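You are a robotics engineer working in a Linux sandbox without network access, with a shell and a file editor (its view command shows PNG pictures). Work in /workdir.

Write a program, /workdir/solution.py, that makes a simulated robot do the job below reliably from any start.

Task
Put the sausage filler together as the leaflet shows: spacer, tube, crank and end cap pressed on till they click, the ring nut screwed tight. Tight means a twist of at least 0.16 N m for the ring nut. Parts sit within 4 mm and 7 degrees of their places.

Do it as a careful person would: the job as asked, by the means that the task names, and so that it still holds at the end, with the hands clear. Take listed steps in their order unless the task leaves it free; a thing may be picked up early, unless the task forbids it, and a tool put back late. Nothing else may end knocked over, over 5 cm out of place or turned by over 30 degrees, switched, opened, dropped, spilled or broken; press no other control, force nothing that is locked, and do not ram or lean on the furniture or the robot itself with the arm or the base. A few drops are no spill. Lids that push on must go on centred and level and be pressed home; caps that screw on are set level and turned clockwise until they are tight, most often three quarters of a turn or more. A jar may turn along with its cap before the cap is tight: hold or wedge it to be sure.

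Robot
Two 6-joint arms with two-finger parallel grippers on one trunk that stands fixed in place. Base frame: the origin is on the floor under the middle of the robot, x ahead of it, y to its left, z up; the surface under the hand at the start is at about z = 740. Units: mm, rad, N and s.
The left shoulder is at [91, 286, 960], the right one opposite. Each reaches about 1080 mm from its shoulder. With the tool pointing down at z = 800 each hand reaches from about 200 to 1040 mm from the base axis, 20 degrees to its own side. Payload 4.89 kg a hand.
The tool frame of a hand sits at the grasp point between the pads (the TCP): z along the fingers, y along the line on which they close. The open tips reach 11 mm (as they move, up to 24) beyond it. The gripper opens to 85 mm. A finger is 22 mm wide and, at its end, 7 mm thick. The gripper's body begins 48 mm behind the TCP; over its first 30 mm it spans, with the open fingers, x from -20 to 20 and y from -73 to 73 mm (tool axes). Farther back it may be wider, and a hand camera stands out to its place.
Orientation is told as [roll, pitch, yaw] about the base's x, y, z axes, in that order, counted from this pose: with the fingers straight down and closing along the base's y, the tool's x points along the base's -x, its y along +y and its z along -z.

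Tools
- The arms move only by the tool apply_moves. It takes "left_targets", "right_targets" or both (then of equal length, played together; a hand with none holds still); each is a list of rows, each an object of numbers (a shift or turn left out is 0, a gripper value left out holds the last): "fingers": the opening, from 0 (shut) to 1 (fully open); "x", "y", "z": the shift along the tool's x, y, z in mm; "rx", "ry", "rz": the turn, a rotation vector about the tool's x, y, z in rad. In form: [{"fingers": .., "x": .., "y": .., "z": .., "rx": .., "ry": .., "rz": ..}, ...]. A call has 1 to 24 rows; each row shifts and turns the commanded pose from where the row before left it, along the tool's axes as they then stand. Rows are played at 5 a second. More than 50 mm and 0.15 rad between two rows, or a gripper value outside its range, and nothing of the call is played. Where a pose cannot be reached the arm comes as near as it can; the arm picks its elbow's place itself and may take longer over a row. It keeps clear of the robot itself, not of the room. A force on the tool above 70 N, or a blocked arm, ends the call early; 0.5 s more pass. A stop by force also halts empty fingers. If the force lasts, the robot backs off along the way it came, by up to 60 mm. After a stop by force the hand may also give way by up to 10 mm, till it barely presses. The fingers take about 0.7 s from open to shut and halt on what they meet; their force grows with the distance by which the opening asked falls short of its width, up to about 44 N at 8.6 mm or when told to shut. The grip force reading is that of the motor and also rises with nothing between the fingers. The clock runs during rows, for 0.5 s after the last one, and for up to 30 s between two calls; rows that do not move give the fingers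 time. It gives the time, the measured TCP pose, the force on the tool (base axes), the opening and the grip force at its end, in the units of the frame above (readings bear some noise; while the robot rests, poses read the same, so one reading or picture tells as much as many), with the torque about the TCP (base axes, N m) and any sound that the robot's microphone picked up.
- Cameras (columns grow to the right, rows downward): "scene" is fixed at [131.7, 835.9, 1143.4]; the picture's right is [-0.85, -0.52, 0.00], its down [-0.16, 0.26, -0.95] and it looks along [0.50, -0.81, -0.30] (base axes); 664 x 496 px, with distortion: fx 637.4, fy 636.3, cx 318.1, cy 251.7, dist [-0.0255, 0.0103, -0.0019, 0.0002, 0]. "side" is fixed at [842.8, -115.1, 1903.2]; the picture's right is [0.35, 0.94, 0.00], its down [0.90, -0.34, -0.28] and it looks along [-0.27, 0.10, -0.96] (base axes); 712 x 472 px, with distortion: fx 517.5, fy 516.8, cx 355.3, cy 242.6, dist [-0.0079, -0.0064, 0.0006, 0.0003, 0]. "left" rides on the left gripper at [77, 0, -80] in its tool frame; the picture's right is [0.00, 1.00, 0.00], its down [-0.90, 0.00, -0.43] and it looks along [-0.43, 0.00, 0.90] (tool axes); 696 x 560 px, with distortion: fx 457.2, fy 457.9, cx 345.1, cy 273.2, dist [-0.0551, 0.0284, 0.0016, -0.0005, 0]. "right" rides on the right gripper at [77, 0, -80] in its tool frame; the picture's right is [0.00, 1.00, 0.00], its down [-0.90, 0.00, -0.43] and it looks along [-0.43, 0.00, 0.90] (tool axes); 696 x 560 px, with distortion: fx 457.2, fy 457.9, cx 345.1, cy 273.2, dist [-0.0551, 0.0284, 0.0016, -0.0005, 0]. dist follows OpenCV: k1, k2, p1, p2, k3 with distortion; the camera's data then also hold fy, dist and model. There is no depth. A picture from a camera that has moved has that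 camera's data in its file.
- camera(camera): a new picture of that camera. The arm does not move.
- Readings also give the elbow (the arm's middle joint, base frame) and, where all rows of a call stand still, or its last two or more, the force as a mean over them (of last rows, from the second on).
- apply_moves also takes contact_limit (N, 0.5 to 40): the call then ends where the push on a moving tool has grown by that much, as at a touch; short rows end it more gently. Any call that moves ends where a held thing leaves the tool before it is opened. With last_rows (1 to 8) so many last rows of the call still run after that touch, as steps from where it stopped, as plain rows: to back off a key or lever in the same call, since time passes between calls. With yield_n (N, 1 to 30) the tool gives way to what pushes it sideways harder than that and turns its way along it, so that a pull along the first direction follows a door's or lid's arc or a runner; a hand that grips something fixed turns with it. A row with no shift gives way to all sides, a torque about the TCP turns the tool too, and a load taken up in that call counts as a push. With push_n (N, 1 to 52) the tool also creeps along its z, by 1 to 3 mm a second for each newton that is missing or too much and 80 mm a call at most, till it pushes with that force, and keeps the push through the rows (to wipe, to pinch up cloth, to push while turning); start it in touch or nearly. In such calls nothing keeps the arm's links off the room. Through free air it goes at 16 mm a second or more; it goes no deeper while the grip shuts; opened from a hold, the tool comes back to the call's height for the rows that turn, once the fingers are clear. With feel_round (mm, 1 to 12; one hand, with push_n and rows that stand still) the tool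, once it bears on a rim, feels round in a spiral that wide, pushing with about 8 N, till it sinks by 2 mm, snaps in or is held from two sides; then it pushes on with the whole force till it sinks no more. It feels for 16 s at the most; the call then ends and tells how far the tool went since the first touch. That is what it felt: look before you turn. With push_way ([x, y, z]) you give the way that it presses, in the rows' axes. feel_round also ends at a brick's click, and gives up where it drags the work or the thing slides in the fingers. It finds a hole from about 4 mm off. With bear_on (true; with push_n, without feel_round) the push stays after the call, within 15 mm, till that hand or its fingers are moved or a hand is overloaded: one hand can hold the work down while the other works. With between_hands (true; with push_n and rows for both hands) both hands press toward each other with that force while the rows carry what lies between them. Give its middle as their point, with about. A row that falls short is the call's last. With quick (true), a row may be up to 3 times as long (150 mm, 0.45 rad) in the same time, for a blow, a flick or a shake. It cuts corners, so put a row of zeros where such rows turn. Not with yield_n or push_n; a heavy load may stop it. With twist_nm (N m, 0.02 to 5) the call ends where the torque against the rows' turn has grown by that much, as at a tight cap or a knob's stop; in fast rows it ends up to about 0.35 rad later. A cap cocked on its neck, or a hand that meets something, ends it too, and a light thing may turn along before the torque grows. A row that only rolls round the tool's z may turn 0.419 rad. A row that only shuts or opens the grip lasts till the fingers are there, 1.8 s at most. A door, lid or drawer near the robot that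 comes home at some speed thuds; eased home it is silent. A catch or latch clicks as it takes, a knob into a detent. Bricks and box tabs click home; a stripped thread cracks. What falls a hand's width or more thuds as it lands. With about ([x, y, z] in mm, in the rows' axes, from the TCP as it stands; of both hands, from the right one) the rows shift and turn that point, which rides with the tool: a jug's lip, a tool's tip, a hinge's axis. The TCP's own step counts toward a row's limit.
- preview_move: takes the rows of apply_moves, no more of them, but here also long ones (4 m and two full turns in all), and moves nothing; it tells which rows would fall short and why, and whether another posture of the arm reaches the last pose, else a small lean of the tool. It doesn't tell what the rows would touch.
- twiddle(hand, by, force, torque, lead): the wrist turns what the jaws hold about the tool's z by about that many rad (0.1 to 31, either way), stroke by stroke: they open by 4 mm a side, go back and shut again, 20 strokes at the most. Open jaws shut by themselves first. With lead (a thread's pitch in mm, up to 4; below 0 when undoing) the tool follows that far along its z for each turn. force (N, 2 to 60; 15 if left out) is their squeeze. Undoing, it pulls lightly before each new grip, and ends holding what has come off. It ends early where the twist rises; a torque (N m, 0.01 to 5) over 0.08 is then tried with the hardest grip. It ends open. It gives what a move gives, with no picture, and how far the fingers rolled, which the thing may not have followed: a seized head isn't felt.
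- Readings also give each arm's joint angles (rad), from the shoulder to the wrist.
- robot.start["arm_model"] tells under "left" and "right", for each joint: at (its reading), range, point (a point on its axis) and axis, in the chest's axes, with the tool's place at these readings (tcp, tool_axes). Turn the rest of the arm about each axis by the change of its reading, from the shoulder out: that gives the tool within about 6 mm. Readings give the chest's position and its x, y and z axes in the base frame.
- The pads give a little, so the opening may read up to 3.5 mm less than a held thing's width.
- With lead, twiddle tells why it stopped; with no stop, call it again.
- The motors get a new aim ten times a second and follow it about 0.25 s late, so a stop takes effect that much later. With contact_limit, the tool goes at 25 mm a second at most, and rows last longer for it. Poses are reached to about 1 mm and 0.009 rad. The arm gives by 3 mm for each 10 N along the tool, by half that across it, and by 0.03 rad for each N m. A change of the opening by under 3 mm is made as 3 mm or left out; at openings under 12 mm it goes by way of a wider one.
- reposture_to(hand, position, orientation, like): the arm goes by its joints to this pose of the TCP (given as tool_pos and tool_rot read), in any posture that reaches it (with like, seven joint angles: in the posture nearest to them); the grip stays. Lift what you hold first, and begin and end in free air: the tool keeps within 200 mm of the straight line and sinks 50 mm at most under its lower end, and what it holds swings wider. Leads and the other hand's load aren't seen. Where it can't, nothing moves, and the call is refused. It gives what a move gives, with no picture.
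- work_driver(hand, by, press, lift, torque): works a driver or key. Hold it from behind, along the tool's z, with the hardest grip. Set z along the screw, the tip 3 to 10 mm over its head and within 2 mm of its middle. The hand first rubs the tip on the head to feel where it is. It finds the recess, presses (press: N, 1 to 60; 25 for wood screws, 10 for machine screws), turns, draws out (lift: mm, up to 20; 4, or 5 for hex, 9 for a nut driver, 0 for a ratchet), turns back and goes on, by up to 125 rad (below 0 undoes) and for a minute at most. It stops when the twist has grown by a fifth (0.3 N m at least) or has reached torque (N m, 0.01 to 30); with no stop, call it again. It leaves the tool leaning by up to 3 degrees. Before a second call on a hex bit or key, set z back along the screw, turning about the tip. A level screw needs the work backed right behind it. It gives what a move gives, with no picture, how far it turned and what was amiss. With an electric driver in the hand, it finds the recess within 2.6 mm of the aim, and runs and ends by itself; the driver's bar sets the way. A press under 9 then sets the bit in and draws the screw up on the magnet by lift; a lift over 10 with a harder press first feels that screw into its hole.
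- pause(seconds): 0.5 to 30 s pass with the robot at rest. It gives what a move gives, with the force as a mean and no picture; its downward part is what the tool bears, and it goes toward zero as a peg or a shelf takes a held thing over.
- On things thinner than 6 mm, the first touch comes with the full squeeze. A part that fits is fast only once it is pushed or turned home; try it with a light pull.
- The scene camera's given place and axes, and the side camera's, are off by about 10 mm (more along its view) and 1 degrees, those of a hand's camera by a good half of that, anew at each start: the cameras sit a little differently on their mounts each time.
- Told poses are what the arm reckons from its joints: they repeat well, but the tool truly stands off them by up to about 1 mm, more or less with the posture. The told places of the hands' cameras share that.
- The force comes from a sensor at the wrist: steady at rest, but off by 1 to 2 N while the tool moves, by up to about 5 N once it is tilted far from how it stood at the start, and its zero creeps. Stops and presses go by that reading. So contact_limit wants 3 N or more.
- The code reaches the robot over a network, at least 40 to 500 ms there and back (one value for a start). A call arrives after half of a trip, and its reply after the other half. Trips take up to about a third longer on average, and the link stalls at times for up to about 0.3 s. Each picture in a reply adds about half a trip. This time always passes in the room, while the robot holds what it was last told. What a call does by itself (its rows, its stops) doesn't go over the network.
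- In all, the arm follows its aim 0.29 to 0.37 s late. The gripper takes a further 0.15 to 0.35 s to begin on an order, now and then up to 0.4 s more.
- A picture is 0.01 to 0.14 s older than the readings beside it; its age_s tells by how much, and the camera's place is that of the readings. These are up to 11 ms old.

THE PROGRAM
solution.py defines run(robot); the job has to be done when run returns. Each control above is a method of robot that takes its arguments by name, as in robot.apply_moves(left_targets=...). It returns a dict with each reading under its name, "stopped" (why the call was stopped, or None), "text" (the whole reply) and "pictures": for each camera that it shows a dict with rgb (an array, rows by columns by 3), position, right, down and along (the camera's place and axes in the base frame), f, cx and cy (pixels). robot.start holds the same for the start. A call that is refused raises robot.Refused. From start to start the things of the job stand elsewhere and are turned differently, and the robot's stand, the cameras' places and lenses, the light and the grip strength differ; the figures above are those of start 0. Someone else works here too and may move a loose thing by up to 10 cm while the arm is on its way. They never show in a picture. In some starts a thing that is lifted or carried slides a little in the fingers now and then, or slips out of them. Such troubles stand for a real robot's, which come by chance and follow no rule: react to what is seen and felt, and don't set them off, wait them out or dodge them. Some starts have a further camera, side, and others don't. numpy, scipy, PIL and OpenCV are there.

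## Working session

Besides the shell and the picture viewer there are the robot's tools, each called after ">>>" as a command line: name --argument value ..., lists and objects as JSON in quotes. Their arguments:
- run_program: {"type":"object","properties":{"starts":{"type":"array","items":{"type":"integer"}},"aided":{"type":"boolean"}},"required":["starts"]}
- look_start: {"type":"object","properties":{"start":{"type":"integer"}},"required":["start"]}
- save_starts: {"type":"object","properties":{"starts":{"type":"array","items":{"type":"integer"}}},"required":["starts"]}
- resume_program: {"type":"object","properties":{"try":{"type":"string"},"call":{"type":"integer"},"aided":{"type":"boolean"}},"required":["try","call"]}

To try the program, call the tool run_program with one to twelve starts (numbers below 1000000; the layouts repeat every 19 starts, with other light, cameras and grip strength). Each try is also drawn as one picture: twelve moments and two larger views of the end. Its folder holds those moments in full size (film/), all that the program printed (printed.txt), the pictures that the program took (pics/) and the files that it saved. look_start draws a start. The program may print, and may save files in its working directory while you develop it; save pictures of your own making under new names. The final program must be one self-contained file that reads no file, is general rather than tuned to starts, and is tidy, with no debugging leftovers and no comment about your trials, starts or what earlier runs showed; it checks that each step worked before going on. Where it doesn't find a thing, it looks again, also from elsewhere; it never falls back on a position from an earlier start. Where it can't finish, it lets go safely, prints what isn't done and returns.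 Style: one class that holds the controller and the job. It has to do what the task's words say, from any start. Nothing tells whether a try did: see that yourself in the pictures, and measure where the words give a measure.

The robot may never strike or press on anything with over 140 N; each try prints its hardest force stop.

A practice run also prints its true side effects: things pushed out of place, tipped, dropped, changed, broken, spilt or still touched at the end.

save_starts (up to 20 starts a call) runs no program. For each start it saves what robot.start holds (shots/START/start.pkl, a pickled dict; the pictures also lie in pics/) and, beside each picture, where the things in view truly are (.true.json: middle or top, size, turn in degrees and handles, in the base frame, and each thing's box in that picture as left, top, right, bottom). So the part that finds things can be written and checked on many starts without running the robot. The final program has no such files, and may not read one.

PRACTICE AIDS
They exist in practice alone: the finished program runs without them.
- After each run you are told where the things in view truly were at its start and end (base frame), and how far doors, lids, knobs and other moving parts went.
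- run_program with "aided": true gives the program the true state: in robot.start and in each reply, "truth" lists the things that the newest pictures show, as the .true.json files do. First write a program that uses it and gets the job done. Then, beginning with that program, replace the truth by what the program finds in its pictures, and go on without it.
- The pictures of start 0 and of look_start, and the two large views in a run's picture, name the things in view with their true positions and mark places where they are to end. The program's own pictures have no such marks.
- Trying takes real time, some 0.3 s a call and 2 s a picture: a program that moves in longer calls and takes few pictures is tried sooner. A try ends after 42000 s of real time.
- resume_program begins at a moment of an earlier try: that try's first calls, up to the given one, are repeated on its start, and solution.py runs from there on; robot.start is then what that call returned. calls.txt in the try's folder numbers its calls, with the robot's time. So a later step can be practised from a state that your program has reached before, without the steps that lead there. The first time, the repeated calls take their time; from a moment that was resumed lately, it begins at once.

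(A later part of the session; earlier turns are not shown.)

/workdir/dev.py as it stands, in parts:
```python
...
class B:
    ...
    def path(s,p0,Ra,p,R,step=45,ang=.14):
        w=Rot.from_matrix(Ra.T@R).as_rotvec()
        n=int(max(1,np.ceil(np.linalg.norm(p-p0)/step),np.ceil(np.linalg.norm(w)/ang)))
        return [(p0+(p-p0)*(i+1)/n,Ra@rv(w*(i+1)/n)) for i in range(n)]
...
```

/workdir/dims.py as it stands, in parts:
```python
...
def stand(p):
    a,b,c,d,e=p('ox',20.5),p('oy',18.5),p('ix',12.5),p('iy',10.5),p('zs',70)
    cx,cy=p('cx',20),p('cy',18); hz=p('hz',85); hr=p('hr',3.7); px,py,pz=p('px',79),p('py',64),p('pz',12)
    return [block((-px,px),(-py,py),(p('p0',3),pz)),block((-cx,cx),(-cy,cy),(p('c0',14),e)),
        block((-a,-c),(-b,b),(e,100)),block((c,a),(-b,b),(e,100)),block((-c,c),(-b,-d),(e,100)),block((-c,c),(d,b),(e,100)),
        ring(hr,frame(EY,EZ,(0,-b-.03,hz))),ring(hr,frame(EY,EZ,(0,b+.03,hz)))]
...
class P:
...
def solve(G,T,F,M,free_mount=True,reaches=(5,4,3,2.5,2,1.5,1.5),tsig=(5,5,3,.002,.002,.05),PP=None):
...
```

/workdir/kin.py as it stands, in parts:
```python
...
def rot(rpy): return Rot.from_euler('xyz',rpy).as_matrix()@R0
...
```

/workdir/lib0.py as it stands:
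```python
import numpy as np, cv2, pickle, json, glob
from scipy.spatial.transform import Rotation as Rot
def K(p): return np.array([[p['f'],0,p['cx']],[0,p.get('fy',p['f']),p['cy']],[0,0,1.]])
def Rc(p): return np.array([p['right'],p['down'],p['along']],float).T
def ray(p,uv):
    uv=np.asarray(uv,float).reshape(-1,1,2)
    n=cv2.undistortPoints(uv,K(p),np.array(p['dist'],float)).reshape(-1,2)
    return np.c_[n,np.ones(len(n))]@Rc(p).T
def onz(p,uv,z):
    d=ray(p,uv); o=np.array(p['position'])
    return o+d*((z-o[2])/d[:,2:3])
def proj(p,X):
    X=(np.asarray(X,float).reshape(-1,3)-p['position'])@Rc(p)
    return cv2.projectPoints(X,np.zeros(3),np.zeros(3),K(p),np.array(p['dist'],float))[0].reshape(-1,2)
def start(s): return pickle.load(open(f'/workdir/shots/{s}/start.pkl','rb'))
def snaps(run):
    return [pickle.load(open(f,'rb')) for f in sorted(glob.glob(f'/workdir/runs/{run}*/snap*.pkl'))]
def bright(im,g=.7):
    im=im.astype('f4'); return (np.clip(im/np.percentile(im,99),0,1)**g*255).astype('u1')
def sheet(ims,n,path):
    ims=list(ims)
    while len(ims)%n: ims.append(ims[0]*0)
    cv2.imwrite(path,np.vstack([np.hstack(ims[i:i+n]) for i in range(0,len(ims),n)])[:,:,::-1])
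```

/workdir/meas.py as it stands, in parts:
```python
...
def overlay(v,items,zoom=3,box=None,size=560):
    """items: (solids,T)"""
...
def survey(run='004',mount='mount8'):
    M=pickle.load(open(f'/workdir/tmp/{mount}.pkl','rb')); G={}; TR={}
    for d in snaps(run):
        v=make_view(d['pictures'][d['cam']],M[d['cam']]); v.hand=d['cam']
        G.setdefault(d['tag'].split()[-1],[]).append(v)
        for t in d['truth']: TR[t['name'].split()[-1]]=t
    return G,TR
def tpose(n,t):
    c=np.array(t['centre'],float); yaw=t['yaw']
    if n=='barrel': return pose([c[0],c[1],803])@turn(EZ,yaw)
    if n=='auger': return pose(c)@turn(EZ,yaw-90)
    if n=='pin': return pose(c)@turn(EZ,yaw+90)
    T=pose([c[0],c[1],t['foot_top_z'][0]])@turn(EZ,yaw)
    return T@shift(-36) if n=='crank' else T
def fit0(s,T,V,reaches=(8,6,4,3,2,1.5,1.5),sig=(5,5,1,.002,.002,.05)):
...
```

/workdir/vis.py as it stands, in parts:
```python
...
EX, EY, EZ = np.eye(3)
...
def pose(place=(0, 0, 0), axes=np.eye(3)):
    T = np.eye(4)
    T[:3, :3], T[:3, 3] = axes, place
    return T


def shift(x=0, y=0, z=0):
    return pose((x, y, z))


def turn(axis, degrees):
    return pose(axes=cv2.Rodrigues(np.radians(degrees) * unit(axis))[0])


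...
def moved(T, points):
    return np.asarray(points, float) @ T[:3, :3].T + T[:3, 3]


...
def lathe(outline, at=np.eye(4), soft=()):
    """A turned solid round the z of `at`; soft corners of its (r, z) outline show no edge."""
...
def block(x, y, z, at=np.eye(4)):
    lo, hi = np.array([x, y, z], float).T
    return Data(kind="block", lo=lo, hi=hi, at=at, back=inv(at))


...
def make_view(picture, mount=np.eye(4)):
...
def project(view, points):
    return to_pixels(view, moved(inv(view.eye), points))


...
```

View /workdir/tmp/a.png

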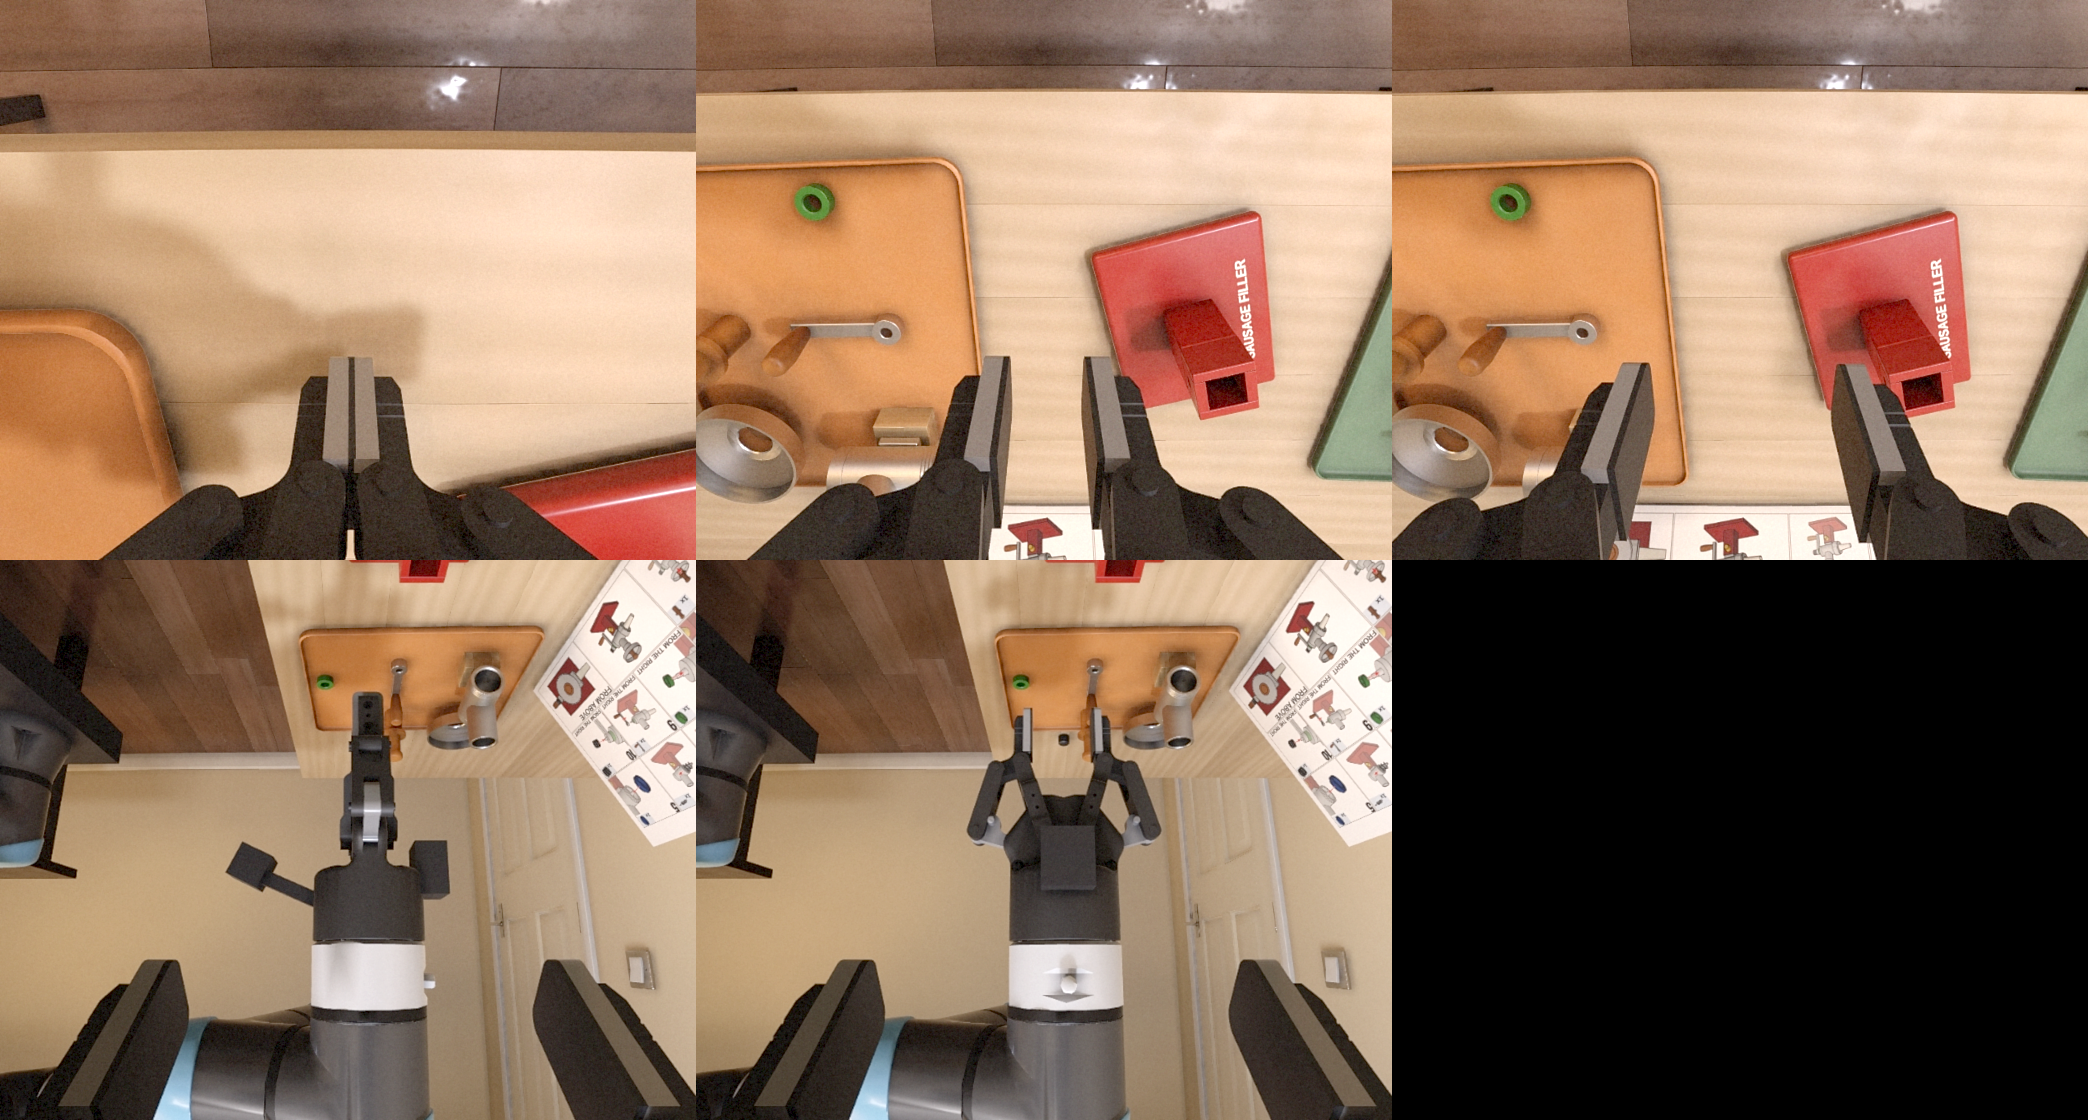

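```bash
cd /workdir
cat > tmp/t3.py <<'EOF'
import sys; sys.path.insert(0,'/workdir')
from meas import *
from kin import rot
import dims
M=pickle.load(open('tmp/mount8b.pkl','rb'))
S=snaps('005'); ims=[]
def tip(w): return np.interp(w,[0,25,45,60,85],[24.1,23.9,21.7,19.1,10.7])
def pads(w):
    L=tip(w); return [block((-11,11),sorted((s*w/2,s*(w/2+7.5))),(L-37.5,L)) for s in (-1,1)]
for d in (S[0],S[4],S[8]):
    v=make_view(d['pictures']['right'],M['right']); T=pose(d['right_tool_pos'],rot(d['right_tool_rot'])); w=d['right_gripper_width']
    uv=project(v,moved(T,[0,w/2,10]))
    ims.append(overlay(v,[(pads(w),T)],box=(*uv,90),size=600))
def body(w):
    L=tip(w); h=w/2; out=pads(w)
    for s in (-1,1):
        out+=[block((-14,14),sorted((s*(h+3),s*(h+17))),(L-50,L-22)),block((-19,19),sorted((s*(h*.5+8),s*(h*.45+54))),(L-100,L-44))]
    return out+[block((-20,20),(-38,38),(-85,-48)),lathe([(0,-270),(40,-270),(40,-85),(0,-85)]),block((-55,-25),(-17,17),(-122,-85)),block((-14,14),(-20,20),(-26,0),shift(77,0,-80)@turn(EY,-25.5))]
for d in S[-2:]:
    v=make_view(d['pictures']['left'],M['left']); T=pose(d['right_tool_pos'],rot(d['right_tool_rot'])); w=d['right_gripper_width']
    ims.append(overlay(v,[(body(w),T)],box=(360,290,170),size=600))
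G,TR=survey(mount='mount8b')
def st(p):
    s=dims.stand(lambda k,x:p(k,{'hz':84.5,'ox':19.8,'oy':19.8,'ix':12.7,'iy':12.7,'hr':3.6,'px':79.8,'py':64.8,'pz':13.7,'p0':6.7,'cx':19.8,'cy':19.8}.get(k,x))); return s
T={'stand':fit0(st(dims.P()),tpose('stand',TR['stand']),G['stand'])}
PP=dims.solve(G,T,{'stand':st},M,free_mount=False,reaches=(3,2,2,1.5,1.5))
ims.append(overlay(G['stand'][2],[(st(PP['stand']),T['stand'])],box=(370,330,100),size=600))
sheet(ims,3,'tmp/a.png')
EOF
python3 tmp/t3.py
```

```text
stand {'ox': 19.7, 'oy': 19.9, 'ix': 12.7, 'iy': 12.7, 'zs': 69.9, 'cx': 19.5, 'cy': 19.6, 'hz': 83.5, 'hr': 3.5, 'px': 79.8, 'py': 64.8, 'pz': 13.7, 'p0': 6.9, 'c0': 13.3} [0.3 0.6 0.5 0.5 0.5 0.6 0.8 0.8 0.7 0.7 0.6]
```

View /workdir/tmp/a.png

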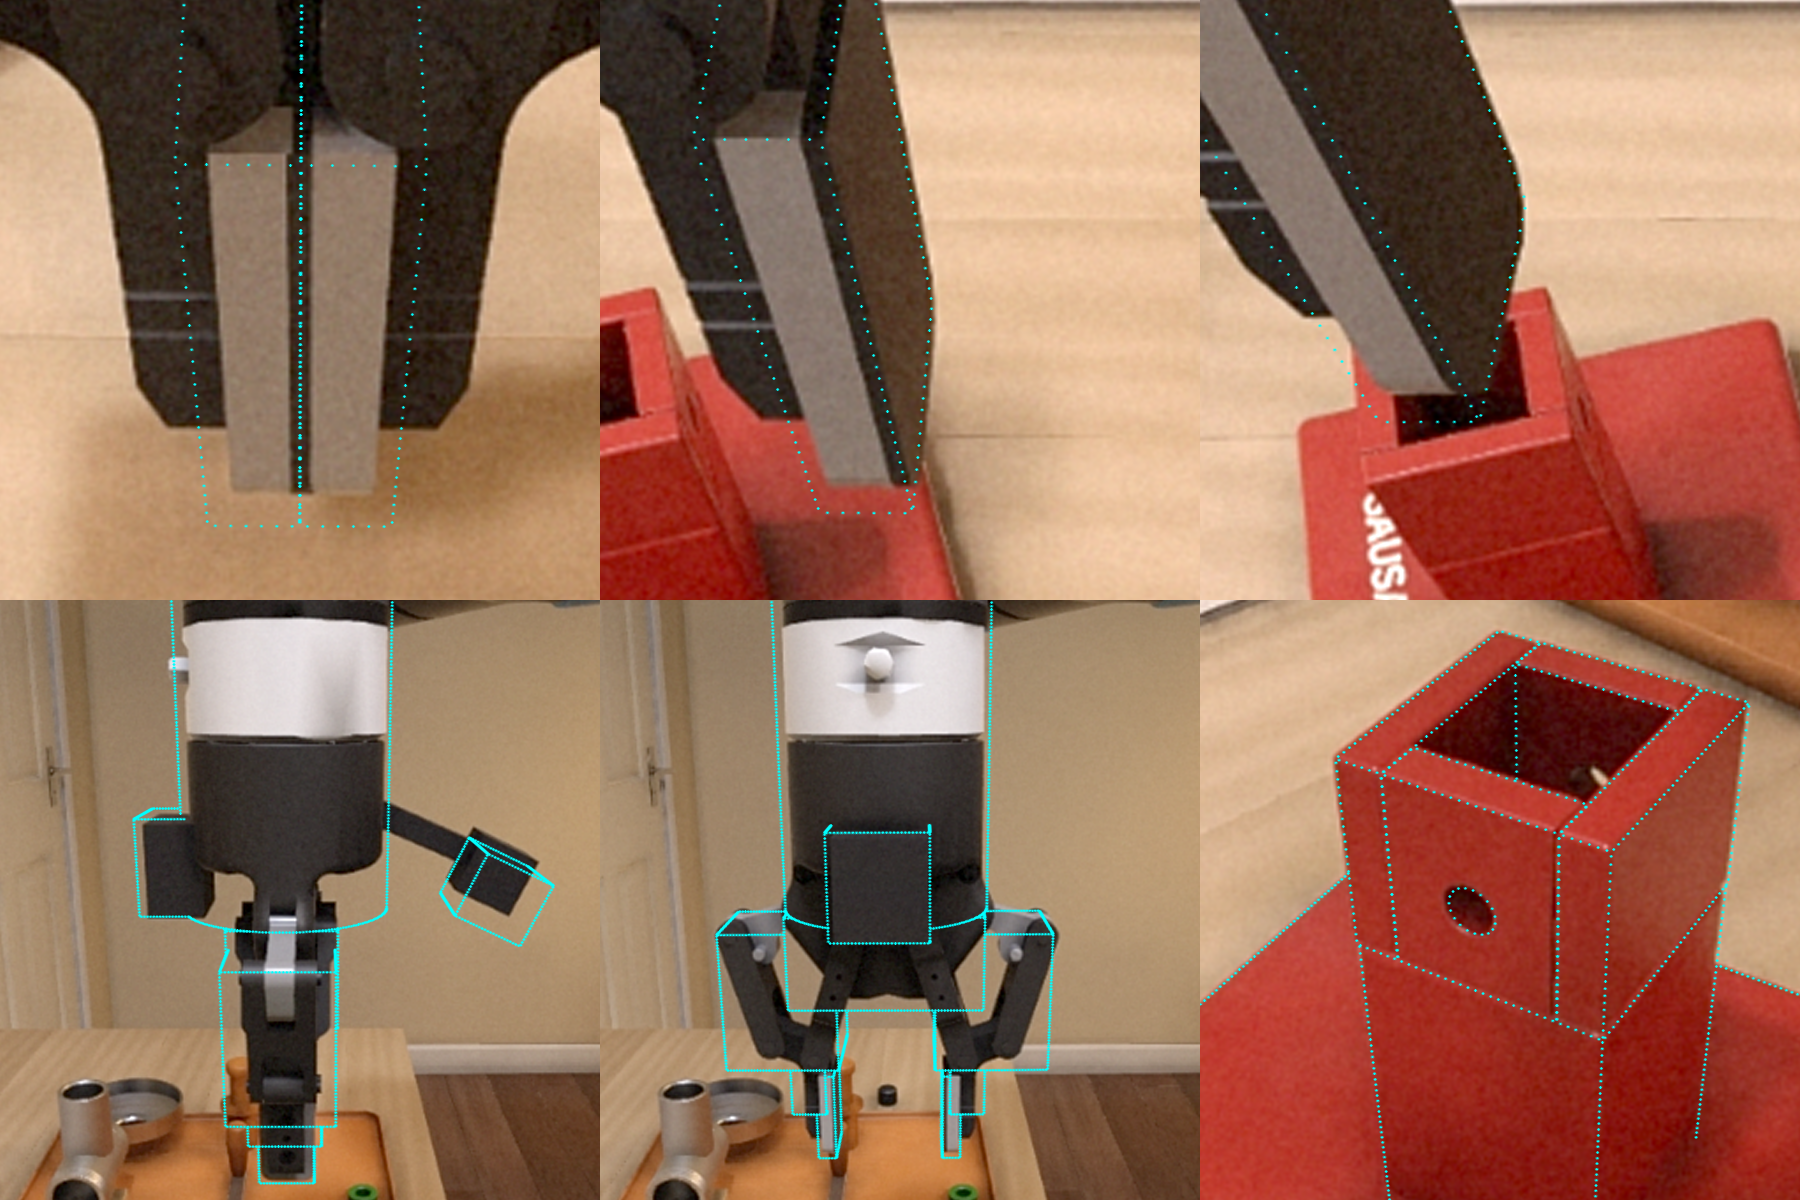

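```bash
cd /workdir; cat > tmp/t4.py <<'EOF'
import sys; sys.path.insert(0,'/workdir')
from meas import *
import dims
M=pickle.load(open('tmp/mount8b.pkl','rb'))
G,TR=survey(mount='mount8b')
def auger(p):
    out=[]; a,b,t,w=p('yi',18),p('yo',22),p('top',759),p('w',4); f=p('floor',750)
    for x in (p('x1',-42),p('x2',7)):
        out+=[block((x-w,x+w),(a,b),(f,t)),block((x-w,x+w),(-b,-a),(f,t)),block((x-w,x+w),(-b,b),(744,f))]
    return out
def pin(p):
    out=[]; t,w=p('top',760),p('w',4)
    for x,a,b,f,t in ((p('x1',-23),p('a1',10.6),p('b1',14.6),753,t),(p('x2',21),p('a2',3.6),p('b2',7.6),760,p('t2',764))):
        out+=[block((x-w,x+w),(a,b),(f,t)),block((x-w,x+w),(-b,-a),(f,t)),block((x-w,x+w),(-b,b),(744,f))]
    return out
def barrel(p):
    a,b=p('a',24),p('b',24); return [block((-a,a),(-b,b),(744,p('top',770))),block((-p('sx',17),p('sx',17)),(-p('sy',17),p('sy',17)),(p('s0',773),p('s1',779)))]
F=dict(auger=auger,pin=pin,barrel=barrel); T={}; ims=[]
for n in F:
    Tp=fit0(getattr(dims,n)(dims.P()),tpose(n,TR[n]),G[n],sig=(5,5,3,.002,.002,.05))
    T[n]=Tp.copy(); T[n][2,3]=0
    print(n,Tp[:3,3])
    for v in G[n]: v.screens=[(getattr(dims,n)(dims.P()),Tp)]
PP=dims.solve(G,T,F,M,free_mount=False,reaches=(9,8,7,6,5,4,3,2,2,1.5),tsig=(.01,.3,.001,1e-4,1e-4,.01))
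for n,i in (('auger',1),('auger',4),('pin',1),('pin',2),('barrel',1),('barrel',2)): ims.append(overlay(G[n][i],[(F[n](PP[n]),T[n])],size=450))
def tray(p):
    a,b,c,d,t=p('a',135),p('b',165),p('c',131),p('d',161),p('top',752)
    return [block((c,a),(-145,145),(744,t)),block((-a,-c),(-145,145),(744,t)),block((-115,115),(d,b),(744,t)),block((-115,115),(-b,-d),(744,t))]
G['tray']=G['nut']+G['auger']+G['pin']; T={'tray':pose((701,219,0))@turn(EZ,-93)}
PP=dims.solve(G,T,{'tray':tray},M,free_mount=False,reaches=(6,5,4,3,2,2,1.5),tsig=(2,2,.001,1e-4,1e-4,.01))
ims+=[overlay(G['tray'][i],[(tray(PP['tray']),T['tray'])],size=450,box=(348,200,200)) for i in (0,1)]
sheet(ims,4,'tmp/a.png')
EOF
python3 tmp/t4.py
```

```text
auger [804.91418578 205.05975191 767.15403947]
pin [605.23684683 163.34412788 762.80636925]
barrel [ 797.07377876 -325.08780118  801.78032389]Traceback (most recent call last):
  File "/workdir/tmp/t4.py", line 24, in <module>
    PP=dims.solve(G,T,F,M,free_mount=False,reaches=(9,8,7,6,5,4,3,2,2,1.5),tsig=(.01,.3,.001,1e-4,1e-4,.01))
  File "/workdir/dims.py", line 67, in solve
    W=moved(T[n],X[keep]); uv,nn,w0=pixel_normals(v,W,D[keep]@T[n][:3,:3].T); e,c=find_edges(v,uv,nn,reach)
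                                                                                  ~~~~~~~~~~^^^^^^^^^^^^^^^
  File "/workdir/vis.py", line 205, in find_edges
    profile = sum(sample(view.image, line + k * side) for k in (-1.5, 0, 1.5)) / 3
              ~~~^^^^^^^^^^^^^^^^^^^^^^^^^^^^^^^^^^^^^^^^^^^^^^^^^^^^^^^^^^^^^
  File "/workdir/vis.py", line 205, in <genexpr>
    profile = sum(sample(view.image, line + k * side) for k in (-1.5, 0, 1.5)) / 3
                  ~~~~~~^^^^^^^^^^^^^^^^^^^^^^^^^^^^^
  File "/workdir/vis.py", line 175, in sample
    return cv2.remap(image, pixels[..., 0], pixels[..., 1], cv2.INTER_LINEAR, borderMode=cv2.BORDER_REPLICATE)
           ~~~~~~~~~^^^^^^^^^^^^^^^^^^^^^^^^^^^^^^^^^^^^^^^^^^^^^^^^^^^^^^^^^^^^^^^^^^^^^^^^^^^^^^^^^^^^^^^^^^
cv2.error: OpenCV(4.12.0) /io/opencv/modules/imgproc/src/imgwarp.cpp:1703: error: (-215:Assertion failed) !_map1.empty() in function 'remap'
```

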